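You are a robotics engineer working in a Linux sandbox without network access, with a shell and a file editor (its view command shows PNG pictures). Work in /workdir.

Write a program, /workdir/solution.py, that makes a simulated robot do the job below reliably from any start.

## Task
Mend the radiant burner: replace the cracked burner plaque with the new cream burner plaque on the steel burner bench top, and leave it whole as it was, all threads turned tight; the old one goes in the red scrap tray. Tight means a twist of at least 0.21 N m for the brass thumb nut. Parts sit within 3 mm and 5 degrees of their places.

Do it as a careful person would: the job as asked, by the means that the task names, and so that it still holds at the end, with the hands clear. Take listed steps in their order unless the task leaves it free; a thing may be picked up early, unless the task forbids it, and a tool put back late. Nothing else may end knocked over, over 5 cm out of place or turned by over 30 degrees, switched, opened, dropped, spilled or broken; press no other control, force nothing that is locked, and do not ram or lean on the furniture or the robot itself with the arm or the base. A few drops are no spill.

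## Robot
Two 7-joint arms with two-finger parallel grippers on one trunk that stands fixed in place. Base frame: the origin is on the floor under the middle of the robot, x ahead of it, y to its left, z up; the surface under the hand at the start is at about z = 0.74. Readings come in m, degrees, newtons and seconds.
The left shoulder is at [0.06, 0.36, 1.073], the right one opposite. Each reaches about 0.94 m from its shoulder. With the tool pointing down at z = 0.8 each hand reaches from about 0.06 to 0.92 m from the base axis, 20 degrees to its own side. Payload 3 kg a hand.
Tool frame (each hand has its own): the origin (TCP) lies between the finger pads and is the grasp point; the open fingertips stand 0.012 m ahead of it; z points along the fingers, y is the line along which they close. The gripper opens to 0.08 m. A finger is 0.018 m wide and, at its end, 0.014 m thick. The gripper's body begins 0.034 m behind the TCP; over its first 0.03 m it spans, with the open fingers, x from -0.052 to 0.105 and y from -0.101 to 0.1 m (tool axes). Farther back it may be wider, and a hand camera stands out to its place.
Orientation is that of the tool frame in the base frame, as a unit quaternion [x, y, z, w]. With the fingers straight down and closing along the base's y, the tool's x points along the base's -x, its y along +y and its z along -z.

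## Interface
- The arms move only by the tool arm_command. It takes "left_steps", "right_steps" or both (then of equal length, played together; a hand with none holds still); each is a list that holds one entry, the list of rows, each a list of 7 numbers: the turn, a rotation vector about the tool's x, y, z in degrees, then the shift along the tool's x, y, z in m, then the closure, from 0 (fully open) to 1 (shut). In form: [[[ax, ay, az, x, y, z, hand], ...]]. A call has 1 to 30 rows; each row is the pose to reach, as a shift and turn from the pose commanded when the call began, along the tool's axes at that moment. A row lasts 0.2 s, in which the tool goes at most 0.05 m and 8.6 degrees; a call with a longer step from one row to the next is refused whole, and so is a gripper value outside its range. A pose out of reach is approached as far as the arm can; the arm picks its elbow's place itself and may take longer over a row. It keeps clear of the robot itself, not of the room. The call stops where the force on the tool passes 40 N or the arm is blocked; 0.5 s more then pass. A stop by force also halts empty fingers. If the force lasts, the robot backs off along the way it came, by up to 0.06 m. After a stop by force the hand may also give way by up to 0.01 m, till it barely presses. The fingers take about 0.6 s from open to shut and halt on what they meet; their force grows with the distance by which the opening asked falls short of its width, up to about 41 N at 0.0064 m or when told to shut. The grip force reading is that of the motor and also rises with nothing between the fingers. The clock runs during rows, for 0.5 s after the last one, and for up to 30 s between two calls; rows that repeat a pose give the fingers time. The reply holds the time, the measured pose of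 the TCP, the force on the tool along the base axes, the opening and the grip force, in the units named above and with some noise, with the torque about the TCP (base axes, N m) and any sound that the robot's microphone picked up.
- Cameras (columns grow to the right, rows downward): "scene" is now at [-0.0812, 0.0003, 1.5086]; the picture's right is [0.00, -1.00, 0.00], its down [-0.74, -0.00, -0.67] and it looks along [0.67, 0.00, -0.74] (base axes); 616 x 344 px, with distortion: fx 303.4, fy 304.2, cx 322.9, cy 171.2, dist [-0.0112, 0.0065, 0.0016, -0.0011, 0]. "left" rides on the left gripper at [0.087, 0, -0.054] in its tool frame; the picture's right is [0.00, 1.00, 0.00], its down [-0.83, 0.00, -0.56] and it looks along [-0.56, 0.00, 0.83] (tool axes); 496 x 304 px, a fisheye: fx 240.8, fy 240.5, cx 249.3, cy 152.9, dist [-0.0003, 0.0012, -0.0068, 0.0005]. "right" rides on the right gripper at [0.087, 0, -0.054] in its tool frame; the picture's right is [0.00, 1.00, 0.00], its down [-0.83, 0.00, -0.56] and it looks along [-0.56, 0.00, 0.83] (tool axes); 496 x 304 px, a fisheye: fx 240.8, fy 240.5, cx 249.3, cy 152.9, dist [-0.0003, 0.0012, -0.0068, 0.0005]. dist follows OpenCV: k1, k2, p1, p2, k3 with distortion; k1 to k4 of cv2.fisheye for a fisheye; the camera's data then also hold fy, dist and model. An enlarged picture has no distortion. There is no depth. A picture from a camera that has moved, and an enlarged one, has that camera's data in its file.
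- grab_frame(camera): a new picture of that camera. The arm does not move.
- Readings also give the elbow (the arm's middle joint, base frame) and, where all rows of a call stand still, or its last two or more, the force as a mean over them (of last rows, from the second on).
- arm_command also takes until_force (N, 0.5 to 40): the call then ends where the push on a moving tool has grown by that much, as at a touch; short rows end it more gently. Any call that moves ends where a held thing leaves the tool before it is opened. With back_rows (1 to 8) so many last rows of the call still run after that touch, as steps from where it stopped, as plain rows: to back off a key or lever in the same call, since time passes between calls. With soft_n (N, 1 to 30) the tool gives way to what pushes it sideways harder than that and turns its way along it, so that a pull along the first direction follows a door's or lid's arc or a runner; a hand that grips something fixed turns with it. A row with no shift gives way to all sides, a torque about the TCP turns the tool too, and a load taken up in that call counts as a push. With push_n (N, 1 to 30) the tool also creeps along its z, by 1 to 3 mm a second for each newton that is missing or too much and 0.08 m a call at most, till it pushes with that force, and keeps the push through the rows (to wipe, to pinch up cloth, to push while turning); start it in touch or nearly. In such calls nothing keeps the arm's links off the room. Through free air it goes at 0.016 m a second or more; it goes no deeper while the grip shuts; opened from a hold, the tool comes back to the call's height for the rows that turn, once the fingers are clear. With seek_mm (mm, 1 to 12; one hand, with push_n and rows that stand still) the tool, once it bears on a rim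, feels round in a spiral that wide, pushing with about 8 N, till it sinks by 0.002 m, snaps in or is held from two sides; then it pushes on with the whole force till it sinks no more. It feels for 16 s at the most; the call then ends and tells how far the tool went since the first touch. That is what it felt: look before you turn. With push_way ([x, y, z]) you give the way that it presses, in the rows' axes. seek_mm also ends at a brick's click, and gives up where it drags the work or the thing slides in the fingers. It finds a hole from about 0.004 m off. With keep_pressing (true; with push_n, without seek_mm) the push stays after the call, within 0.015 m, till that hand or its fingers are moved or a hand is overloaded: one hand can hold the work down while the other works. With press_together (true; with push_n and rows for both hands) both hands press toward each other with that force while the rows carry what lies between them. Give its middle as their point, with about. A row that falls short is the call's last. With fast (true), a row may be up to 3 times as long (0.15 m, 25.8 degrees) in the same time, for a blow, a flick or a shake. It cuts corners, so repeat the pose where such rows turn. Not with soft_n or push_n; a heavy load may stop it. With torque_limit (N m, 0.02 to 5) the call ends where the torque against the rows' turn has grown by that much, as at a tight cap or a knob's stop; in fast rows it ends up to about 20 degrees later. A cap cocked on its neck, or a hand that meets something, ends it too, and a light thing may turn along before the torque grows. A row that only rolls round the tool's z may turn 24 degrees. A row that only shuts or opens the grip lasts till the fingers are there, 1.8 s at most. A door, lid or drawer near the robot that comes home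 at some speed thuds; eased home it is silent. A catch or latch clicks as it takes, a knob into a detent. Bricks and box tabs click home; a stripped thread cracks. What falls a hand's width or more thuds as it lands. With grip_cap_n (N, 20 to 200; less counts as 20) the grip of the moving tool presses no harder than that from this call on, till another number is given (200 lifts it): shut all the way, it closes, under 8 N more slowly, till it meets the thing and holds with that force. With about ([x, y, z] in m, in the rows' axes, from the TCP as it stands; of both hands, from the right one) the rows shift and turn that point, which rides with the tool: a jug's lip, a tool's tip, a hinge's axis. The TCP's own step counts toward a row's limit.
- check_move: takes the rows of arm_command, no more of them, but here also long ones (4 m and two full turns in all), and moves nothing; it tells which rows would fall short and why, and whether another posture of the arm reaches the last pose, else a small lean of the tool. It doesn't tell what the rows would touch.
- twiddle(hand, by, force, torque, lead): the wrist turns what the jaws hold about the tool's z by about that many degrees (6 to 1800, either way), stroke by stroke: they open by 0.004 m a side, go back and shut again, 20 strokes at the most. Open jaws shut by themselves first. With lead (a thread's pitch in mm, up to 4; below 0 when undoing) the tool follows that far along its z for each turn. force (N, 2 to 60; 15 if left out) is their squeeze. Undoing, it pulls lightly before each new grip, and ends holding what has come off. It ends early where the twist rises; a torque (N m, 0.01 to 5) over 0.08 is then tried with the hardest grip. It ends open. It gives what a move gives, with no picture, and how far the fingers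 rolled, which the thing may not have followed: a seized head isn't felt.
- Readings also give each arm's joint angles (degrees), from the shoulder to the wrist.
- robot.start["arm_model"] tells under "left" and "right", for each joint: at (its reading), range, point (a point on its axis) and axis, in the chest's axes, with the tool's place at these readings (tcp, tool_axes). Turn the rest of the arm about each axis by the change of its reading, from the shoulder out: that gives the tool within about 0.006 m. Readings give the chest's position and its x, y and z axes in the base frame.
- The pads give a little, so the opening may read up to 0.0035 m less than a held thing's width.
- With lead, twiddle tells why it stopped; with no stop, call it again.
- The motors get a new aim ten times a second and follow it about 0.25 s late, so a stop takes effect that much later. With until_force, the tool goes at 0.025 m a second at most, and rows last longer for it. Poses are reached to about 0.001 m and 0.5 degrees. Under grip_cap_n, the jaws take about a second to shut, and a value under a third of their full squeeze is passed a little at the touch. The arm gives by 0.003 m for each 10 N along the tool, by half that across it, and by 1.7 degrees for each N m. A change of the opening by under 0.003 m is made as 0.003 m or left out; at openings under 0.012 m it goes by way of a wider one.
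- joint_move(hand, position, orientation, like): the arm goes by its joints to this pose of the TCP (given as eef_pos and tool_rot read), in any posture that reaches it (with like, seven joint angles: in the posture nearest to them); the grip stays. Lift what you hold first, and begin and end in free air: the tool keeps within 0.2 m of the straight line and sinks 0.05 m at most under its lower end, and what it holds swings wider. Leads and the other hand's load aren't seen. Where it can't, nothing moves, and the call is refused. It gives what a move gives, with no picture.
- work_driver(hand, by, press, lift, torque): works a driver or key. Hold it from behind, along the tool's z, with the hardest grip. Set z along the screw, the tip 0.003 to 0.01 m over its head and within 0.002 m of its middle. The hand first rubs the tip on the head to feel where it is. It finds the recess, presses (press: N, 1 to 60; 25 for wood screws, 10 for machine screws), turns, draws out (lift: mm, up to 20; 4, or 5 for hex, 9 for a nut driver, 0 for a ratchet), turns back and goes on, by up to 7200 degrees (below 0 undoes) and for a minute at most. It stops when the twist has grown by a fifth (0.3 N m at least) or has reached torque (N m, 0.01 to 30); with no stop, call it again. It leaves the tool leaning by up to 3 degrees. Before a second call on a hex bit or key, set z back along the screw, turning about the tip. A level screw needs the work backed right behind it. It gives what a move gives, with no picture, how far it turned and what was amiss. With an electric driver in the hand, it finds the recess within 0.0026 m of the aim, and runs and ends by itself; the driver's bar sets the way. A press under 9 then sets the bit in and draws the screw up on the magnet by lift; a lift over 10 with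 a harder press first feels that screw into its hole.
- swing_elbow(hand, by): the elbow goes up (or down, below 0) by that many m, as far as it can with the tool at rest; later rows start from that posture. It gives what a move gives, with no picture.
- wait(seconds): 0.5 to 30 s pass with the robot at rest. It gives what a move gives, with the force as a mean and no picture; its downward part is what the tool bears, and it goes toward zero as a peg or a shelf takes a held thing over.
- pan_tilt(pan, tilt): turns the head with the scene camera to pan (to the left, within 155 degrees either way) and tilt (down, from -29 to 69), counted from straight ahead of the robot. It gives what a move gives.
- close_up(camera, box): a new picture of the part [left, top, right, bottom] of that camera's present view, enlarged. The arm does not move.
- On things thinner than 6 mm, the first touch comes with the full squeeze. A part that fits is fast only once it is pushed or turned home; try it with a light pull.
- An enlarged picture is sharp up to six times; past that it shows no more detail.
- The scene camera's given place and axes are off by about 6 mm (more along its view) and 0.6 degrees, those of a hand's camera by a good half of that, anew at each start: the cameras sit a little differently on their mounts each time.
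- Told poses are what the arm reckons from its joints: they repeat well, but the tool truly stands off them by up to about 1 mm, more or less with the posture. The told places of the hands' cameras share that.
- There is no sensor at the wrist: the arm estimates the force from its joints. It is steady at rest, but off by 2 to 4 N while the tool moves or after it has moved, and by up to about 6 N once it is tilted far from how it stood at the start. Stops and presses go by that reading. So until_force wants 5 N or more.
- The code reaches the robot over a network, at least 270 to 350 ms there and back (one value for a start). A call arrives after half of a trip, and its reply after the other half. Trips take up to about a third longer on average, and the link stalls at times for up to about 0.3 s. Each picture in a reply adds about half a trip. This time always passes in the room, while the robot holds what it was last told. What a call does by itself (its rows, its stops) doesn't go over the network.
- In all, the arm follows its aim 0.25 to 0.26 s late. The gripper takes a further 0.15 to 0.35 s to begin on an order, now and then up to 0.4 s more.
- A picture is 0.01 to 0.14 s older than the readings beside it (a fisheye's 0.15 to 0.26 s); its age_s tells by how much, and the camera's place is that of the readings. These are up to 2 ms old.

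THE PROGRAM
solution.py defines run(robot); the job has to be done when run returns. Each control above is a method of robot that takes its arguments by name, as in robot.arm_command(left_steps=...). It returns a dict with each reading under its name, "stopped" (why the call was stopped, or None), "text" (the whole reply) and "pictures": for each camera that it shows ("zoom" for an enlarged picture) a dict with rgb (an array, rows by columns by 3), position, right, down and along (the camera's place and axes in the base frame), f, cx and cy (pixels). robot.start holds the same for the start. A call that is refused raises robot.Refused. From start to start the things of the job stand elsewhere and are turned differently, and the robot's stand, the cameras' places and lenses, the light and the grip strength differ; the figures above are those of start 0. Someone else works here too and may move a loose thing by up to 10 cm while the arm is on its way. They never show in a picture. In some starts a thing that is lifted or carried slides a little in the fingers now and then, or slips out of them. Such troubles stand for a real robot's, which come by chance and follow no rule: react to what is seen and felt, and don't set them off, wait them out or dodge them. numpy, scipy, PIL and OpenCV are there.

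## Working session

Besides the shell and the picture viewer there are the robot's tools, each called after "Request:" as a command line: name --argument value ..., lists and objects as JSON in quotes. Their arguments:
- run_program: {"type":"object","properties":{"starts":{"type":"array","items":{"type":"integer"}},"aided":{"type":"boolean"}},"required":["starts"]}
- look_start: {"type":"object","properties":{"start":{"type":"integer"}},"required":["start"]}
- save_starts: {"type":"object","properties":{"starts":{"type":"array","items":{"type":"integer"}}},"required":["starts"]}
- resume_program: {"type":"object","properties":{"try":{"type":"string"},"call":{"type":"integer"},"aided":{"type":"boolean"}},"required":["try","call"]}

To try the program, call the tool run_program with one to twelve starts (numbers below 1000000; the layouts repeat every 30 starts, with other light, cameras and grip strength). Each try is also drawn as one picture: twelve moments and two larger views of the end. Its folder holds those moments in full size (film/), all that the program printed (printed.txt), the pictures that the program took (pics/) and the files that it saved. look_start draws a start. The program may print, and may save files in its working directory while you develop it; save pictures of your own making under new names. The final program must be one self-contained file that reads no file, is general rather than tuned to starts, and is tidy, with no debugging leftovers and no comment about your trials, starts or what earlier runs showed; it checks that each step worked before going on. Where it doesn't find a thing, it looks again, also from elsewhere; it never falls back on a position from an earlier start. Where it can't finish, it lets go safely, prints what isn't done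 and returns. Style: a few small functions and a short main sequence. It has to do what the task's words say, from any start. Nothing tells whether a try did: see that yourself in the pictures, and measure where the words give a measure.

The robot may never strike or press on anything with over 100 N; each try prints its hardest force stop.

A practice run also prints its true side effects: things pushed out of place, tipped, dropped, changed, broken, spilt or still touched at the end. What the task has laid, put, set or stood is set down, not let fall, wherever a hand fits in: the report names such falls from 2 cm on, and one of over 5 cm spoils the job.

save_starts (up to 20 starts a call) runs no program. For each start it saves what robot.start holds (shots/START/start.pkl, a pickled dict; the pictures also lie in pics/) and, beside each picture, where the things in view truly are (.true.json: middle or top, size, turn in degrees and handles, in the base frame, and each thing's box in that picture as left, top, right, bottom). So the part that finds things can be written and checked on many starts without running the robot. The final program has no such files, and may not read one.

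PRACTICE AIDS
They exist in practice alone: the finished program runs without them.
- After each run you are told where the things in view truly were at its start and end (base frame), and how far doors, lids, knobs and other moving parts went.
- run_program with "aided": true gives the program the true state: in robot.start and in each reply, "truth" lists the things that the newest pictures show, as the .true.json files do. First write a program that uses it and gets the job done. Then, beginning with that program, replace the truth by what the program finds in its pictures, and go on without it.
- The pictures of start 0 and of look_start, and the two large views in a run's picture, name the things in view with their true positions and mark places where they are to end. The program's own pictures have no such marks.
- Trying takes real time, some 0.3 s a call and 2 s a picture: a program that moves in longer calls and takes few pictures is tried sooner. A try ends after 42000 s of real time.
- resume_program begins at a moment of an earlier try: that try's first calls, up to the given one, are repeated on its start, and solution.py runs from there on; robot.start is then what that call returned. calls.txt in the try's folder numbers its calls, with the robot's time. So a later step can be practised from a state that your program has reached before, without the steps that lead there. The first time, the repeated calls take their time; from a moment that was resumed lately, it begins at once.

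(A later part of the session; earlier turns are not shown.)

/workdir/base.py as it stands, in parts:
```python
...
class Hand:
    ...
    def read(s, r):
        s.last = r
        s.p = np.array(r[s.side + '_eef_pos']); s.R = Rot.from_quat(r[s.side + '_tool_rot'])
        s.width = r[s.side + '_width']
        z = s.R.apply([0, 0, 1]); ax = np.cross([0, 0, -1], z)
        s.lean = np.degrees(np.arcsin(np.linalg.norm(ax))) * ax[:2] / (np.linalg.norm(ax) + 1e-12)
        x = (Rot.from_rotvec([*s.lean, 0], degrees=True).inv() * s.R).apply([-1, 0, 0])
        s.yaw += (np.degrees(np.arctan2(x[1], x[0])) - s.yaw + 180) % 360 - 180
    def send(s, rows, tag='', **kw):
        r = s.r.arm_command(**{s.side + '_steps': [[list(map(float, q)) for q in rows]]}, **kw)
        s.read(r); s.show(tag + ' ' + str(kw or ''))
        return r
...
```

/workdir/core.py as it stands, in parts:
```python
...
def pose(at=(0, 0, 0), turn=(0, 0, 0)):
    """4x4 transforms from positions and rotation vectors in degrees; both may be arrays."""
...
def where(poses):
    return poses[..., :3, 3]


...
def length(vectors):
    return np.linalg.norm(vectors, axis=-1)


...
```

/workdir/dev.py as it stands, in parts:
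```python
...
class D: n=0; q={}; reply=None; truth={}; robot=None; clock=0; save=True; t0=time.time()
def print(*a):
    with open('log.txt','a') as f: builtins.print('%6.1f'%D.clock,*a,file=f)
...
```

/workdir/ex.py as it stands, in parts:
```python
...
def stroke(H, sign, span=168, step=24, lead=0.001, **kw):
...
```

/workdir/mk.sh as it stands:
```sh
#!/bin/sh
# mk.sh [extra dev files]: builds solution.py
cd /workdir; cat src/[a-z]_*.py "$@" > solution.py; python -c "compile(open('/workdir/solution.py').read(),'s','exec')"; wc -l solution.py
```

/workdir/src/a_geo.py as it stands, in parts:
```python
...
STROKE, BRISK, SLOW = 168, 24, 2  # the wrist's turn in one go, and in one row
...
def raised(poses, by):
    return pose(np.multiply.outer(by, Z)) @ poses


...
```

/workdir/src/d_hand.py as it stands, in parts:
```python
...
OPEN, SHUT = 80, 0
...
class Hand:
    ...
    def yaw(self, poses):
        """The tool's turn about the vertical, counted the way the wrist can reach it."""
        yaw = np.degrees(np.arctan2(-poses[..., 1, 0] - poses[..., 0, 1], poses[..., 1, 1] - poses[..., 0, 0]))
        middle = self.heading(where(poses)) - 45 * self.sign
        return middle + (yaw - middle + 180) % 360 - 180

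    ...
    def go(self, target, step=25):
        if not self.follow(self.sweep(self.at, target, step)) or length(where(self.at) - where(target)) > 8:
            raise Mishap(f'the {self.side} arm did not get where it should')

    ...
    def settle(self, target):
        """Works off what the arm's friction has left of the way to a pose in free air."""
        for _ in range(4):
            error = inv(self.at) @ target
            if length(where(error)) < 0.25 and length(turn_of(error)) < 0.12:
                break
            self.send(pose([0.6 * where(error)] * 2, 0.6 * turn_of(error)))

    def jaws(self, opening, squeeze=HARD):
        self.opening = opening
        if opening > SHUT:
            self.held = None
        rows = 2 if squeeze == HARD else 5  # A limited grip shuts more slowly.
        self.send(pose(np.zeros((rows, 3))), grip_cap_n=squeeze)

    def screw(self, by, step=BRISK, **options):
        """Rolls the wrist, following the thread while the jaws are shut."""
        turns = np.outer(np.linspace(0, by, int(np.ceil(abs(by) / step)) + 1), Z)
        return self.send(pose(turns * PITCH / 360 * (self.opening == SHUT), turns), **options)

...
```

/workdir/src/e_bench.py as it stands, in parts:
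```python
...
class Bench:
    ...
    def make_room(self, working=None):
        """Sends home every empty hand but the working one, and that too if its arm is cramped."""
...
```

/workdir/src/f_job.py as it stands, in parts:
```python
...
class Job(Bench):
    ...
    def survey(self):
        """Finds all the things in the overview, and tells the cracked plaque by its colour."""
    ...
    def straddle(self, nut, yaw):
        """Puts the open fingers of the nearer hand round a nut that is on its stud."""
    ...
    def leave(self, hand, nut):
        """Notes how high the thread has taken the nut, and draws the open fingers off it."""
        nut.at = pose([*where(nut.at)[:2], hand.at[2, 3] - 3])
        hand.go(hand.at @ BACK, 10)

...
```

```bash
cd /workdir && cat > exp8.py <<'E'
def stair(hand,shut,lim,n=12):
    seen=[]
    for k in range(n):
        y0=hand.yaw(hand.at); hand.screw(6,2)
        if shut: hand.jaws(SHUT)
        free=hand.screw(16,1,torque_limit=round(lim,2)); seen.append('%.2f%s'%(lim,'+' if free else '!'))
        if shut: hand.jaws(38)
        hand.screw(hand.yaw(hand.at)-y0); lim=max(0.03,lim+(-0.05 if free else 0.05))
    return seen
def _run(robot):
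    truth=[1000*np.array(t['centre']) for t in robot.start['truth'] if 'nut' in t['name']]
    job=Job(robot); job.survey()
    for nut in job.nuts: nut.at=pose(min(truth,key=lambda p:length(p-where(nut.at)))+3*Z)
    for nut in job.nuts:
        hand=job.straddle(nut,10)
        for k in range(3): job.stroke(hand,40,SLOW)
        for cap in (200,20):
            home=hand.at; hand.go(raised(home,4),3); hand.jaws(SHUT,cap); r=robot.wait(seconds=1); hand.read(r)
            f0=r[hand.side+'_contact_force'][2]; z0=hand.at[2,3]; ff=r[hand.side+'_finger_force']; row=[]
            for k in range(11):
                hand.send(pose([[0,0,.6],[0,0,1.2]])); f=D.reply[hand.side+'_contact_force'][2]-f0; row.append('%.0f/%.1f'%(f,z0-hand.at[2,3]))
                if z0-hand.at[2,3]>5.5 or f>33: break
            hand.jaws(38); hand.go(home,3); hand.settle(home); print('LADDER push',hand.side,'grip %.0f'%ff,*row)
        print('LADDER air',*stair(hand,False,0.12,8)); print('LADDER shut',*stair(hand,True,0.35))
        job.leave(hand,nut)
    job.make_room()
E
./mk.sh dev.py ladder.py exp8.py
```

```text
1218 solution.py
```

Request:
run_program --starts '[142,148,228,144]' --aided true

```text
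start 142: the program ran to its end; ended at 379 s after 191 calls; force stops 2, the hardest at 48 N; side effects: rb plaque0 is still touched; picture: runs/043_start142/film.png
truly, at the start (base frame, m): cream burner plaque middle [0.625, 0.084, 0.789], turned -90.0 degrees; cream burner plaque middle [0.625, -0.01, 0.789], turned -90.0 degrees; cream burner plaque middle [0.661, -0.327, 0.749], turned -68.0 degrees; plaque clamp frame middle [0.625, -0.01, 0.813], turned -90.0 degrees; brass thumb nut middle [0.625, 0.152, 0.811], turned -90.0 degrees; brass thumb nut middle [0.625, -0.172, 0.811], turned -90.0 degrees; cracked burner plaque middle [0.625, -0.104, 0.789], turned -90.0 degrees; red scrap tray top [0.426, -0.128, 0.744], turned 37.0 degrees; red scrap tray middle [0.426, -0.128, 0.756], turned 37.0 degrees; radiant burner body middle [0.625, 0.026, 0.778], turned -90.0 degrees; leaflet middle [0.873, -0.113, 0.873], turned -94.0 degrees
truly, at the end (base frame, m): cream burner plaque middle [0.626, 0.085, 0.789], turned -90.0 degrees; cream burner plaque middle [0.627, -0.009, 0.789], turned -90.0 degrees; cream burner plaque middle [0.661, -0.327, 0.749], turned -68.0 degrees; plaque clamp frame middle [0.627, -0.01, 0.813], turned -90.0 degrees; brass thumb nut middle [0.625, 0.152, 0.811], turned -161.0 degrees; brass thumb nut middle [0.627, -0.172, 0.811], turned 177.0 degrees; cracked burner plaque middle [0.627, -0.104, 0.789], turned -90.0 degrees; red scrap tray top [0.426, -0.128, 0.744], turned 37.0 degrees; radiant burner body middle [0.626, 0.026, 0.778], turned -90.0 degrees; red scrap tray middle [0.426, -0.128, 0.756], turned 37.0 degrees; leaflet middle [0.873, -0.113, 0.873], turned -94.0 degrees

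start 148: the program ran to its end; ended at 89 s after 45 calls; force stops 1, the hardest at 66 N; side effects: rb guard is still touched; picture: runs/043_start148/film.png
truly, at the start (base frame, m): cream burner plaque middle [0.625, 0.184, 0.789], turned -90.0 degrees; cream burner plaque middle [0.625, 0.09, 0.789], turned -90.0 degrees; cream burner plaque middle [0.482, 0.007, 0.749], turned -146.0 degrees; plaque clamp frame middle [0.625, 0.09, 0.813], turned -90.0 degrees; brass thumb nut middle [0.625, 0.252, 0.811], turned -90.0 degrees; brass thumb nut middle [0.625, -0.072, 0.811], turned -90.0 degrees; cracked burner plaque middle [0.625, -0.004, 0.789], turned -90.0 degrees; red scrap tray top [0.6, -0.212, 0.744], turned -7.0 degrees; red scrap tray middle [0.6, -0.212, 0.756], turned -7.0 degrees; radiant burner body middle [0.625, 0.126, 0.778], turned -90.0 degrees; leaflet middle [0.867, 0.177, 0.873], turned -100.0 degrees
truly, at the end (base frame, m): cream burner plaque middle [0.625, 0.184, 0.789], turned -90.0 degrees; cream burner plaque middle [0.625, 0.09, 0.789], turned -90.0 degrees; cream burner plaque middle [0.482, 0.007, 0.749], turned -146.0 degrees; plaque clamp frame middle [0.625, 0.09, 0.813], turned -90.0 degrees; brass thumb nut middle [0.625, 0.252, 0.811], turned -90.0 degrees; brass thumb nut middle [0.625, -0.072, 0.811], turned 179.0 degrees; cracked burner plaque middle [0.625, -0.004, 0.789], turned -90.0 degrees; red scrap tray top [0.6, -0.212, 0.744], turned -7.0 degrees; red scrap tray middle [0.6, -0.212, 0.756], turned -7.0 degrees; radiant burner body middle [0.625, 0.126, 0.778], turned -90.0 degrees; leaflet middle [0.867, 0.177, 0.873], turned -100.0 degrees

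start 228: the program ran to its end; ended at 600 s after 304 calls; force stops 0; side effects: none; picture: runs/043_start228/film.png
truly, at the start (base frame, m): cream burner plaque middle [0.725, 0.184, 0.789], turned -90.0 degrees; cream burner plaque middle [0.725, 0.09, 0.789], turned -90.0 degrees; cream burner plaque middle [0.603, 0.091, 0.749], turned 54.0 degrees; plaque clamp frame middle [0.725, 0.09, 0.813], turned -90.0 degrees; brass thumb nut middle [0.725, 0.252, 0.811], turned -90.0 degrees; brass thumb nut middle [0.725, -0.072, 0.811], turned -90.0 degrees; cracked burner plaque middle [0.725, -0.004, 0.789], turned -90.0 degrees; red scrap tray top [0.518, -0.217, 0.744], turned 76.0 degrees; red scrap tray middle [0.518, -0.217, 0.756], turned 76.0 degrees
truly, at the end (base frame, m): cream burner plaque middle [0.722, 0.184, 0.789], turned -92.0 degrees; cream burner plaque middle [0.72, 0.09, 0.789], turned -92.0 degrees; cream burner plaque middle [0.603, 0.091, 0.749], turned 54.0 degrees; plaque clamp frame middle [0.72, 0.089, 0.813], turned -92.0 degrees; brass thumb nut middle [0.724, 0.251, 0.811], turned -154.0 degrees; brass thumb nut middle [0.714, -0.073, 0.811], turned 147.0 degrees; cracked burner plaque middle [0.717, -0.005, 0.789], turned -92.0 degrees; red scrap tray top [0.518, -0.217, 0.744], turned 76.0 degrees; red scrap tray middle [0.518, -0.217, 0.756], turned 76.0 degrees

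start 144: the program ran to its end; ended at 89 s after 45 calls; force stops 1, the hardest at 40 N; side effects: none; picture: runs/043_start144/film.png
truly, at the start (base frame, m): cream burner plaque middle [0.625, 0.184, 0.789], turned -90.0 degrees; cream burner plaque middle [0.625, 0.09, 0.789], turned -90.0 degrees; cream burner plaque middle [0.498, 0.004, 0.749], turned -53.0 degrees; plaque clamp frame middle [0.625, 0.09, 0.813], turned -90.0 degrees; brass thumb nut middle [0.625, 0.252, 0.811], turned -90.0 degrees; brass thumb nut middle [0.625, -0.072, 0.811], turned -90.0 degrees; cracked burner plaque middle [0.625, -0.004, 0.789], turned -90.0 degrees; red scrap tray top [0.596, -0.202, 0.744], turned -87.0 degrees; radiant burner body middle [0.625, 0.126, 0.778], turned -90.0 degrees; red scrap tray middle [0.596, -0.202, 0.756], turned -87.0 degrees; leaflet middle [0.821, 0.04, 0.873], turned -86.0 degrees
truly, at the end (base frame, m): cream burner plaque middle [0.625, 0.184, 0.789], turned -90.0 degrees; cream burner plaque middle [0.625, 0.09, 0.789], turned -90.0 degrees; cream burner plaque middle [0.498, 0.004, 0.749], turned -53.0 degrees; plaque clamp frame middle [0.625, 0.09, 0.813], turned -90.0 degrees; brass thumb nut middle [0.625, 0.252, 0.811], turned -90.0 degrees; brass thumb nut middle [0.625, -0.072, 0.811], turned 175.0 degrees; cracked burner plaque middle [0.625, -0.004, 0.789], turned -90.0 degrees; red scrap tray top [0.596, -0.202, 0.744], turned -87.0 degrees; red scrap tray middle [0.596, -0.202, 0.756], turned -87.0 degrees; radiant burner body middle [0.625, 0.126, 0.778], turned -90.0 degrees; leaflet middle [0.821, 0.04, 0.873], turned -86.0 degrees
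```

```bash
cd /workdir && ./mk.sh; for d in runs/043_*; do echo $d; grep -h "LADDER\|Error" $d/log.txt | cut -c15-; done
```

```text
1085 solution.py
runs/043_start142
push right grip 35 3/0.0 6/0.0 9/0.1 11/0.1 13/0.1 15/0.1 19/0.2 21/0.3 22/0.7 23/0.7 28/0.8
push right grip 17 2/0.0 5/0.1 7/0.1 12/0.1 14/0.1 15/0.1 18/0.1 18/0.1 22/0.1 27/0.1 27/0.1
air 0.12+ 0.07! 0.12! 0.17+ 0.12! 0.17+ 0.12+ 0.07!
shut 0.35! 0.40! 0.45! 0.50! 0.55! 0.60! 0.65! 0.70+ 0.65+ 0.60+ 0.55+ 0.50+
38); hand.go(home,3); hand.settle(home); print('LADDER push',hand.side,'grip %.0f'%ff,*row)
runs/043_start144
38); hand.go(home,3); hand.settle(home); print('LADDER push',hand.side,'grip %.0f'%ff,*row)
runs/043_start148
38); hand.go(home,3); hand.settle(home); print('LADDER push',hand.side,'grip %.0f'%ff,*row)
runs/043_start228
push right grip 38 2/0.0 4/0.0 6/0.0 9/0.0 12/0.0 13/0.0 15/0.0 17/0.1 20/0.1 21/0.7 21/0.7
push right grip 18 2/0.0 4/0.0 8/0.0 10/0.1 11/0.4 11/1.4 12/1.6 12/2.5 14/3.0 16/3.0 18/3.0
air 0.12+ 0.07! 0.12+ 0.07! 0.12! 0.17+ 0.12+ 0.07+
shut 0.35! 0.40+ 0.35! 0.40+ 0.35+ 0.30! 0.35+ 0.30+ 0.25! 0.30! 0.35! 0.40!
push left grip 38 2/0.0 4/0.0 5/0.1 7/0.1 9/0.1 13/0.1 14/0.2 18/0.2 19/0.2 21/0.3 23/0.4
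push left grip 18 2/0.0 4/0.0 5/0.0 9/0.0 11/0.0 12/0.9 11/1.7 11/2.4 11/4.1 11/4.9 12/5.0
air 0.12+ 0.07+ 0.03! 0.08+ 0.03+ 0.03! 0.08! 0.13+
shut 0.35! 0.40! 0.45! 0.50! 0.55+ 0.50+ 0.45! 0.50+ 0.45+ 0.40+ 0.35! 0.40+
```

```bash
cd /workdir && ./mk.sh && cmp solution.py final_041.py && echo "clean file in place"
```

```text
1085 solution.py
clean file in place
```

Request:
run_program --starts '[229,230,231,232,233,234,235,236,237,238,239,240]'

```text
start 229: the program ran to its end; ended at 2252 s after 1040 calls; force stops 0; side effects: none; picture: runs/044_start229/film.png
truly, at the start (base frame, m): cream burner plaque middle [0.625, 0.234, 0.789], turned -90.0 degrees; cream burner plaque middle [0.625, 0.14, 0.789], turned -90.0 degrees; cream burner plaque middle [0.476, -0.051, 0.749], turned 19.0 degrees; plaque clamp frame middle [0.625, 0.14, 0.813], turned -90.0 degrees; brass thumb nut middle [0.625, 0.302, 0.811], turned -90.0 degrees; brass thumb nut middle [0.625, -0.022, 0.811], turned -90.0 degrees; cracked burner plaque middle [0.625, 0.046, 0.789], turned -90.0 degrees; red scrap tray top [0.679, -0.233, 0.744], turned -31.0 degrees; leaflet middle [0.832, 0.273, 0.873], turned -81.0 degrees; radiant burner body middle [0.625, 0.176, 0.778], turned -90.0 degrees; red scrap tray middle [0.679, -0.233, 0.756], turned -31.0 degrees
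truly, at the end (base frame, m): cream burner plaque middle [0.624, 0.233, 0.789], turned -90.0 degrees; cream burner plaque middle [0.623, 0.139, 0.789], turned -90.0 degrees; cream burner plaque middle [0.623, 0.046, 0.789], turned 90.0 degrees; plaque clamp frame middle [0.624, 0.14, 0.813], turned -90.0 degrees; brass thumb nut middle [0.624, 0.301, 0.811], turned -164.0 degrees; brass thumb nut middle [0.623, -0.023, 0.811], turned -174.0 degrees; cracked burner plaque middle [0.679, -0.233, 0.753], turned -111.0 degrees; red scrap tray top [0.679, -0.233, 0.744], turned -31.0 degrees; red scrap tray middle [0.679, -0.233, 0.756], turned -31.0 degrees
The burner is mended.

start 230: the program ran to its end; ended at 2372 s after 1081 calls; force stops 0; side effects: none; picture: runs/044_start230/film.png
truly, at the start (base frame, m): cream burner plaque middle [0.625, 0.234, 0.789], turned -90.0 degrees; cream burner plaque middle [0.625, 0.14, 0.789], turned -90.0 degrees; cream burner plaque middle [0.374, -0.034, 0.749], turned -148.0 degrees; plaque clamp frame middle [0.625, 0.14, 0.813], turned -90.0 degrees; brass thumb nut middle [0.625, 0.302, 0.811], turned -90.0 degrees; brass thumb nut middle [0.625, -0.022, 0.811], turned -90.0 degrees; cracked burner plaque middle [0.625, 0.046, 0.789], turned -90.0 degrees; red scrap tray top [0.617, -0.144, 0.744], turned -81.0 degrees; red scrap tray middle [0.617, -0.144, 0.756], turned -81.0 degrees; radiant burner body middle [0.625, 0.176, 0.778], turned -90.0 degrees; leaflet middle [0.877, 0.113, 0.873], turned -92.0 degrees
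truly, at the end (base frame, m): cream burner plaque middle [0.625, 0.232, 0.789], turned -90.0 degrees; cream burner plaque middle [0.624, 0.138, 0.789], turned -90.0 degrees; cream burner plaque middle [0.623, 0.044, 0.789], turned -91.0 degrees; plaque clamp frame middle [0.624, 0.139, 0.813], turned -91.0 degrees; brass thumb nut middle [0.625, 0.3, 0.811], turned 1.0 degrees; brass thumb nut middle [0.623, -0.024, 0.811], turned 40.0 degrees; cracked burner plaque middle [0.616, -0.143, 0.753], turned -161.0 degrees; red scrap tray top [0.617, -0.144, 0.744], turned -81.0 degrees
Trying again: the new plaque is no longer where it was.
The burner is mended.

start 231: the program ran to its end; ended at 2402 s after 1109 calls; force stops 0; side effects: none; picture: runs/044_start231/film.png
truly, at the start (base frame, m): cream burner plaque middle [0.725, 0.134, 0.789], turned -90.0 degrees; cream burner plaque middle [0.725, 0.04, 0.789], turned -90.0 degrees; cream burner plaque middle [0.471, -0.155, 0.749], turned -71.0 degrees; plaque clamp frame middle [0.725, 0.04, 0.813], turned -90.0 degrees; brass thumb nut middle [0.725, 0.202, 0.811], turned -90.0 degrees; brass thumb nut middle [0.725, -0.122, 0.811], turned -90.0 degrees; cracked burner plaque middle [0.725, -0.054, 0.789], turned -90.0 degrees; red scrap tray top [0.767, -0.318, 0.744], turned -78.0 degrees; red scrap tray middle [0.767, -0.318, 0.756], turned -78.0 degrees; radiant burner body middle [0.725, 0.076, 0.778], turned -90.0 degrees
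truly, at the end (base frame, m): cream burner plaque middle [0.726, 0.134, 0.789], turned -90.0 degrees; cream burner plaque middle [0.725, 0.04, 0.789], turned -91.0 degrees; cream burner plaque middle [0.724, -0.053, 0.789], turned -90.0 degrees; plaque clamp frame middle [0.725, 0.04, 0.813], turned -90.0 degrees; brass thumb nut middle [0.726, 0.202, 0.811], turned -154.0 degrees; brass thumb nut middle [0.724, -0.122, 0.811], turned -151.0 degrees; cracked burner plaque middle [0.768, -0.319, 0.753], turned -158.0 degrees; red scrap tray top [0.767, -0.318, 0.744], turned -78.0 degrees
Trying again: the thumb nut slipped out of the fingers.
The burner is mended.

start 232: the program ran to its end; ended at 2256 s after 1049 calls; force stops 0; side effects: none; picture: runs/044_start232/film.png
truly, at the start (base frame, m): cream burner plaque middle [0.625, 0.084, 0.789], turned -90.0 degrees; cream burner plaque middle [0.625, -0.01, 0.789], turned -90.0 degrees; cream burner plaque middle [0.661, -0.327, 0.749], turned -68.0 degrees; plaque clamp frame middle [0.625, -0.01, 0.813], turned -90.0 degrees; brass thumb nut middle [0.625, 0.152, 0.811], turned -90.0 degrees; brass thumb nut middle [0.625, -0.172, 0.811], turned -90.0 degrees; cracked burner plaque middle [0.625, -0.104, 0.789], turned -90.0 degrees; red scrap tray top [0.426, -0.128, 0.744], turned 37.0 degrees; radiant burner body middle [0.625, 0.026, 0.778], turned -90.0 degrees; red scrap tray middle [0.426, -0.128, 0.756], turned 37.0 degrees; leaflet middle [0.873, -0.113, 0.873], turned -94.0 degrees
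truly, at the end (base frame, m): cream burner plaque middle [0.625, 0.083, 0.789], turned -90.0 degrees; cream burner plaque middle [0.625, -0.011, 0.789], turned -90.0 degrees; cream burner plaque middle [0.624, -0.105, 0.789], turned 90.0 degrees; plaque clamp frame middle [0.625, -0.01, 0.813], turned -90.0 degrees; brass thumb nut middle [0.625, 0.152, 0.811], turned 166.0 degrees; brass thumb nut middle [0.624, -0.172, 0.811], turned 38.0 degrees; cracked burner plaque middle [0.426, -0.129, 0.753], turned -63.0 degrees; red scrap tray top [0.426, -0.128, 0.744], turned 37.0 degrees
The burner is mended.

start 233: the program ran to its end; ended at 2285 s after 1049 calls; force stops 0; side effects: none; picture: runs/044_start233/film.png
truly, at the start (base frame, m): cream burner plaque middle [0.625, 0.184, 0.789], turned -90.0 degrees; cream burner plaque middle [0.625, 0.09, 0.789], turned -90.0 degrees; cream burner plaque middle [0.518, 0.164, 0.749], turned 107.0 degrees; plaque clamp frame middle [0.625, 0.09, 0.813], turned -90.0 degrees; brass thumb nut middle [0.625, 0.252, 0.811], turned -90.0 degrees; brass thumb nut middle [0.625, -0.072, 0.811], turned -90.0 degrees; cracked burner plaque middle [0.625, -0.004, 0.789], turned -90.0 degrees; red scrap tray top [0.685, -0.21, 0.744], turned -109.0 degrees; red scrap tray middle [0.685, -0.21, 0.756], turned -109.0 degrees; radiant burner body middle [0.625, 0.126, 0.778], turned -90.0 degrees
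truly, at the end (base frame, m): cream burner plaque middle [0.622, 0.183, 0.789], turned -90.0 degrees; cream burner plaque middle [0.622, 0.089, 0.789], turned -90.0 degrees; cream burner plaque middle [0.621, -0.005, 0.789], turned 90.0 degrees; plaque clamp frame middle [0.622, 0.09, 0.813], turned -90.0 degrees; brass thumb nut middle [0.622, 0.251, 0.811], turned -158.0 degrees; brass thumb nut middle [0.622, -0.073, 0.811], turned 28.0 degrees; cracked burner plaque middle [0.688, -0.209, 0.753], turned 172.0 degrees; red scrap tray top [0.685, -0.21, 0.744], turned -109.0 degrees
The burner is mended.

start 234: the program ran to its end; ended at 2392 s after 1091 calls; force stops 0; side effects: none; picture: runs/044_start234/film.png
truly, at the start (base frame, m): cream burner plaque middle [0.625, 0.184, 0.789], turned -90.0 degrees; cream burner plaque middle [0.625, 0.09, 0.789], turned -90.0 degrees; cream burner plaque middle [0.498, 0.004, 0.749], turned -53.0 degrees; plaque clamp frame middle [0.625, 0.09, 0.813], turned -90.0 degrees; brass thumb nut middle [0.625, 0.252, 0.811], turned -90.0 degrees; brass thumb nut middle [0.625, -0.072, 0.811], turned -90.0 degrees; cracked burner plaque middle [0.625, -0.004, 0.789], turned -90.0 degrees; red scrap tray top [0.596, -0.202, 0.744], turned -87.0 degrees; red scrap tray middle [0.596, -0.202, 0.756], turned -87.0 degrees; radiant burner body middle [0.625, 0.126, 0.778], turned -90.0 degrees; leaflet middle [0.821, 0.04, 0.873], turned -86.0 degrees
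truly, at the end (base frame, m): cream burner plaque middle [0.625, 0.184, 0.789], turned -90.0 degrees; cream burner plaque middle [0.626, 0.09, 0.789], turned -90.0 degrees; cream burner plaque middle [0.626, -0.003, 0.789], turned -90.0 degrees; plaque clamp frame middle [0.626, 0.089, 0.813], turned -90.0 degrees; brass thumb nut middle [0.625, 0.252, 0.811], turned 171.0 degrees; brass thumb nut middle [0.626, -0.072, 0.811], turned 21.0 degrees; cracked burner plaque middle [0.599, -0.202, 0.753], turned -102.0 degrees; red scrap tray top [0.596, -0.202, 0.744], turned -87.0 degrees; red scrap tray middle [0.596, -0.202, 0.756], turned -87.0 degrees
The burner is mended.

start 235: the program ran to its end; ended at 2329 s after 1074 calls; force stops 0; side effects: none; picture: runs/044_start235/film.png
truly, at the start (base frame, m): cream burner plaque middle [0.625, 0.234, 0.789], turned -90.0 degrees; cream burner plaque middle [0.625, 0.14, 0.789], turned -90.0 degrees; cream burner plaque middle [0.46, -0.077, 0.749], turned 166.0 degrees; plaque clamp frame middle [0.625, 0.14, 0.813], turned -90.0 degrees; brass thumb nut middle [0.625, 0.302, 0.811], turned -90.0 degrees; brass thumb nut middle [0.625, -0.022, 0.811], turned -90.0 degrees; cracked burner plaque middle [0.625, 0.046, 0.789], turned -90.0 degrees; red scrap tray top [0.631, -0.168, 0.744], turned -45.0 degrees; red scrap tray middle [0.631, -0.168, 0.756], turned -45.0 degrees; radiant burner body middle [0.625, 0.176, 0.778], turned -90.0 degrees; leaflet middle [0.846, 0.009, 0.873], turned -89.0 degrees
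truly, at the end (base frame, m): cream burner plaque middle [0.624, 0.233, 0.789], turned -90.0 degrees; cream burner plaque middle [0.624, 0.139, 0.789], turned -90.0 degrees; cream burner plaque middle [0.623, 0.044, 0.789], turned 90.0 degrees; plaque clamp frame middle [0.624, 0.139, 0.813], turned -90.0 degrees; brass thumb nut middle [0.625, 0.301, 0.811], turned -31.0 degrees; brass thumb nut middle [0.623, -0.023, 0.811], turned -153.0 degrees; cracked burner plaque middle [0.631, -0.168, 0.753], turned -125.0 degrees; red scrap tray top [0.631, -0.168, 0.744], turned -45.0 degrees
The burner is mended.

start 236: the program ran to its end; ended at 2200 s after 1016 calls; force stops 0; side effects: none; picture: runs/044_start236/film.png
truly, at the start (base frame, m): cream burner plaque middle [0.675, 0.184, 0.789], turned -90.0 degrees; cream burner plaque middle [0.675, 0.09, 0.789], turned -90.0 degrees; cream burner plaque middle [0.43, -0.12, 0.749], turned 47.0 degrees; plaque clamp frame middle [0.675, 0.09, 0.813], turned -90.0 degrees; brass thumb nut middle [0.675, 0.252, 0.811], turned -90.0 degrees; brass thumb nut middle [0.675, -0.072, 0.811], turned -90.0 degrees; cracked burner plaque middle [0.675, -0.004, 0.789], turned -90.0 degrees; red scrap tray top [0.802, -0.227, 0.744], turned -75.0 degrees; radiant burner body middle [0.675, 0.126, 0.778], turned -90.0 degrees; red scrap tray middle [0.802, -0.227, 0.756], turned -75.0 degrees
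truly, at the end (base frame, m): cream burner plaque middle [0.675, 0.183, 0.789], turned -90.0 degrees; cream burner plaque middle [0.675, 0.089, 0.789], turned -90.0 degrees; cream burner plaque middle [0.675, -0.005, 0.789], turned 90.0 degrees; plaque clamp frame middle [0.675, 0.089, 0.813], turned -90.0 degrees; brass thumb nut middle [0.675, 0.251, 0.811], turned -165.0 degrees; brass thumb nut middle [0.675, -0.073, 0.811], turned 25.0 degrees; cracked burner plaque middle [0.805, -0.226, 0.753], turned -155.0 degrees; red scrap tray top [0.802, -0.227, 0.744], turned -75.0 degrees
The burner is mended.

start 237: the program ran to its end; ended at 2481 s after 1122 calls; force stops 0; side effects: none; picture: runs/044_start237/film.png
truly, at the start (base frame, m): cream burner plaque middle [0.725, 0.084, 0.789], turned -90.0 degrees; cream burner plaque middle [0.725, -0.01, 0.789], turned -90.0 degrees; cream burner plaque middle [0.508, -0.012, 0.749], turned 132.0 degrees; plaque clamp frame middle [0.725, -0.01, 0.813], turned -90.0 degrees; brass thumb nut middle [0.725, 0.152, 0.811], turned -90.0 degrees; brass thumb nut middle [0.725, -0.172, 0.811], turned -90.0 degrees; cracked burner plaque middle [0.725, -0.104, 0.789], turned -90.0 degrees; red scrap tray top [0.737, -0.356, 0.744], turned 162.0 degrees; red scrap tray middle [0.737, -0.356, 0.756], turned 162.0 degrees; radiant burner body middle [0.725, 0.026, 0.778], turned -90.0 degrees
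truly, at the end (base frame, m): cream burner plaque middle [0.722, 0.083, 0.789], turned -91.0 degrees; cream burner plaque middle [0.721, -0.011, 0.789], turned -91.0 degrees; cream burner plaque middle [0.719, -0.105, 0.789], turned -91.0 degrees; plaque clamp frame middle [0.72, -0.011, 0.813], turned -91.0 degrees; brass thumb nut middle [0.722, 0.151, 0.811], turned -166.0 degrees; brass thumb nut middle [0.719, -0.173, 0.811], turned -160.0 degrees; cracked burner plaque middle [0.737, -0.356, 0.753], turned -98.0 degrees; red scrap tray top [0.737, -0.356, 0.744], turned 162.0 degrees; red scrap tray middle [0.737, -0.356, 0.756], turned 162.0 degrees
Trying again: the frame slipped out of the fingers.
The burner is mended.

start 238: the program ran to its end; ended at 2300 s after 1062 calls; force stops 0; side effects: none; picture: runs/044_start238/film.png
truly, at the start (base frame, m): cream burner plaque middle [0.625, 0.184, 0.789], turned -90.0 degrees; cream burner plaque middle [0.625, 0.09, 0.789], turned -90.0 degrees; cream burner plaque middle [0.482, 0.007, 0.749], turned -146.0 degrees; plaque clamp frame middle [0.625, 0.09, 0.813], turned -90.0 degrees; brass thumb nut middle [0.625, 0.252, 0.811], turned -90.0 degrees; brass thumb nut middle [0.625, -0.072, 0.811], turned -90.0 degrees; cracked burner plaque middle [0.625, -0.004, 0.789], turned -90.0 degrees; red scrap tray top [0.6, -0.212, 0.744], turned -7.0 degrees; red scrap tray middle [0.6, -0.212, 0.756], turned -7.0 degrees; radiant burner body middle [0.625, 0.126, 0.778], turned -90.0 degrees; leaflet middle [0.867, 0.177, 0.873], turned -100.0 degrees
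truly, at the end (base frame, m): cream burner plaque middle [0.623, 0.183, 0.789], turned -91.0 degrees; cream burner plaque middle [0.622, 0.089, 0.789], turned -90.0 degrees; cream burner plaque middle [0.622, -0.005, 0.789], turned -91.0 degrees; plaque clamp frame middle [0.622, 0.089, 0.813], turned -90.0 degrees; brass thumb nut middle [0.623, 0.251, 0.811], turned -163.0 degrees; brass thumb nut middle [0.621, -0.073, 0.811], turned 28.0 degrees; cracked burner plaque middle [0.602, -0.212, 0.753], turned -87.0 degrees; red scrap tray top [0.6, -0.212, 0.744], turned -7.0 degrees; red scrap tray middle [0.6, -0.212, 0.756], turned -7.0 degrees
The burner is mended.

start 239: the program ran to its end; ended at 2123 s after 996 calls; force stops 0; side effects: none; picture: runs/044_start239/film.png
truly, at the start (base frame, m): cream burner plaque middle [0.625, 0.284, 0.789], turned -90.0 degrees; cream burner plaque middle [0.625, 0.19, 0.789], turned -90.0 degrees; cream burner plaque middle [0.482, -0.019, 0.749], turned -20.0 degrees; plaque clamp frame middle [0.625, 0.19, 0.813], turned -90.0 degrees; brass thumb nut middle [0.625, 0.352, 0.811], turned -90.0 degrees; brass thumb nut middle [0.625, 0.028, 0.811], turned -90.0 degrees; cracked burner plaque middle [0.625, 0.096, 0.789], turned -90.0 degrees; red scrap tray top [0.743, -0.135, 0.744], turned -113.0 degrees; radiant burner body middle [0.625, 0.226, 0.778], turned -90.0 degrees; red scrap tray middle [0.743, -0.135, 0.756], turned -113.0 degrees; leaflet middle [0.798, 0.302, 0.873], turned -91.0 degrees
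truly, at the end (base frame, m): cream burner plaque middle [0.626, 0.285, 0.789], turned -90.0 degrees; cream burner plaque middle [0.625, 0.191, 0.789], turned -90.0 degrees; cream burner plaque middle [0.626, 0.097, 0.789], turned -90.0 degrees; plaque clamp frame middle [0.626, 0.191, 0.813], turned -90.0 degrees; brass thumb nut middle [0.626, 0.353, 0.811], turned -167.0 degrees; brass thumb nut middle [0.625, 0.029, 0.811], turned -164.0 degrees; cracked burner plaque middle [0.744, -0.135, 0.753], turned 167.0 degrees; red scrap tray top [0.743, -0.135, 0.744], turned -113.0 degrees; radiant burner body middle [0.626, 0.227, 0.778], turned -90.0 degrees; leaflet middle [0.798, 0.302, 0.873], turned -91.0 degrees
The burner is mended.

start 240: the program ran to its end; ended at 2204 s after 1028 calls; force stops 0; side effects: none; picture: runs/044_start240/film.png
truly, at the start (base frame, m): cream burner plaque middle [0.725, 0.234, 0.789], turned -90.0 degrees; cream burner plaque middle [0.725, 0.14, 0.789], turned -90.0 degrees; cream burner plaque middle [0.559, -0.142, 0.749], turned 106.0 degrees; plaque clamp frame middle [0.725, 0.14, 0.813], turned -90.0 degrees; brass thumb nut middle [0.725, 0.302, 0.811], turned -90.0 degrees; brass thumb nut middle [0.725, -0.022, 0.811], turned -90.0 degrees; cracked burner plaque middle [0.725, 0.046, 0.789], turned -90.0 degrees; red scrap tray top [0.522, 0.166, 0.744], turned 45.0 degrees; red scrap tray middle [0.522, 0.166, 0.756], turned 45.0 degrees; radiant burner body middle [0.725, 0.176, 0.778], turned -90.0 degrees
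truly, at the end (base frame, m): cream burner plaque middle [0.725, 0.234, 0.789], turned -90.0 degrees; cream burner plaque middle [0.725, 0.14, 0.789], turned -90.0 degrees; cream burner plaque middle [0.725, 0.046, 0.789], turned 90.0 degrees; plaque clamp frame middle [0.725, 0.14, 0.813], turned -90.0 degrees; brass thumb nut middle [0.724, 0.302, 0.811], turned 16.0 degrees; brass thumb nut middle [0.725, -0.022, 0.811], turned -172.0 degrees; cracked burner plaque middle [0.521, 0.165, 0.753], turned -55.0 degrees; red scrap tray top [0.522, 0.166, 0.744], turned 45.0 degrees; red scrap tray middle [0.522, 0.166, 0.756], turned 45.0 degrees
The burner is mended.
```

View /workdir/runs/044_start237/film.png

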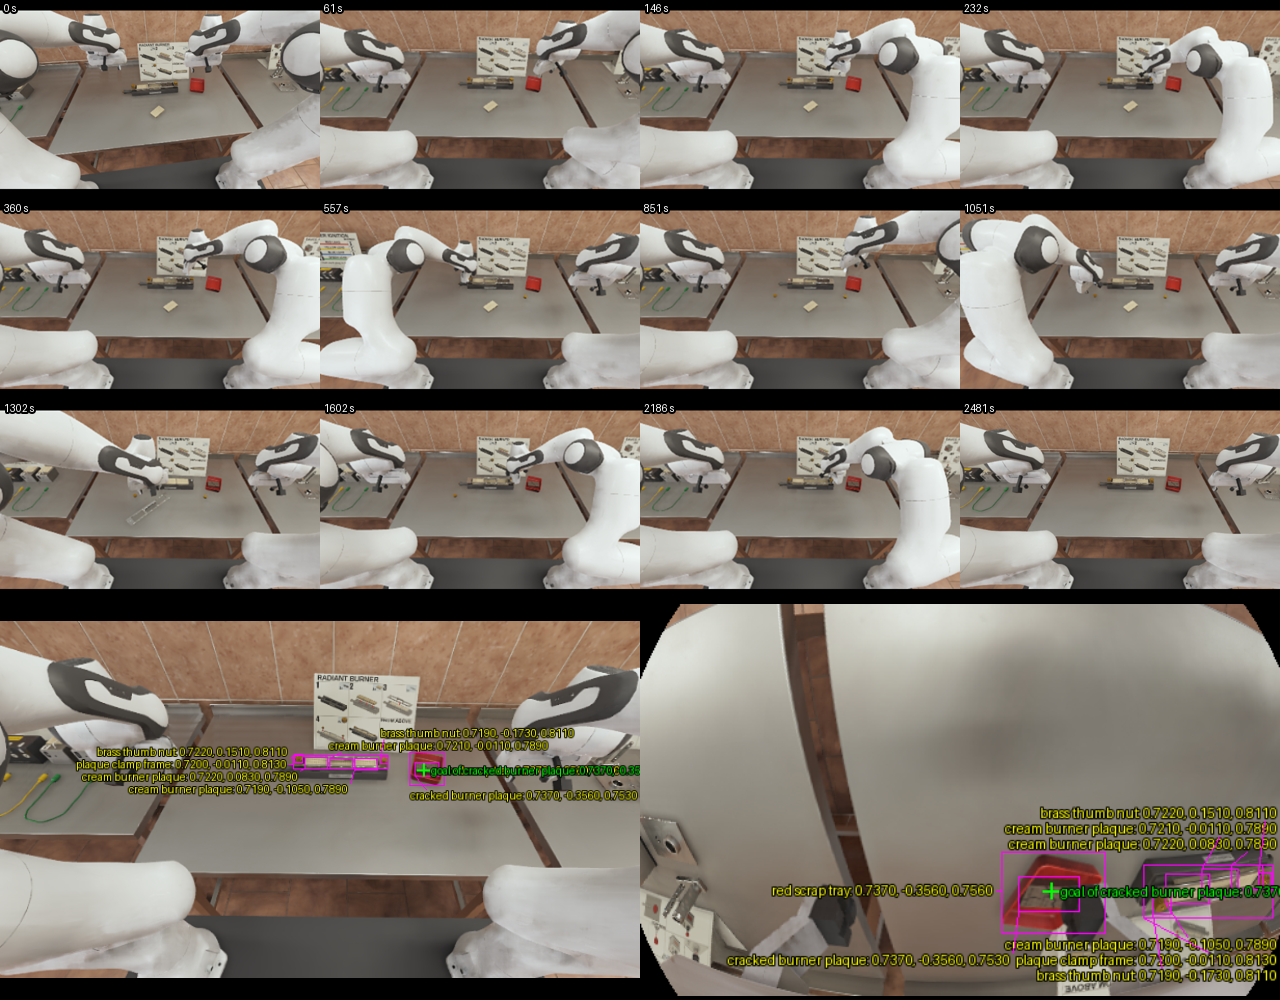

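```bash
cd /workdir && cmp solution.py runs/044_start240/solution.py && cmp solution.py runs/041_start217/solution.py && echo "same file as both final batches"; grep -n "open(\|pickle\|truth\|import " solution.py; cat runs/041_*/printed.txt runs/044_*/printed.txt | sort | uniq -c
```

```text
same file as both final batches
6:from collections import namedtuple
7:from contextlib import suppress
8:from itertools import cycle, product
10:import cv2
11:import numpy as np
12:from numpy.linalg import inv
13:from scipy.optimize import least_squares
14:from scipy.spatial.transform import Rotation
     24 The burner is mended.
      1 Trying again: the frame slipped out of the fingers.
      1 Trying again: the new plaque is no longer where it was.
      1 Trying again: the thumb nut is no longer where it was.
      2 Trying again: the thumb nut slipped out of the fingers.
```

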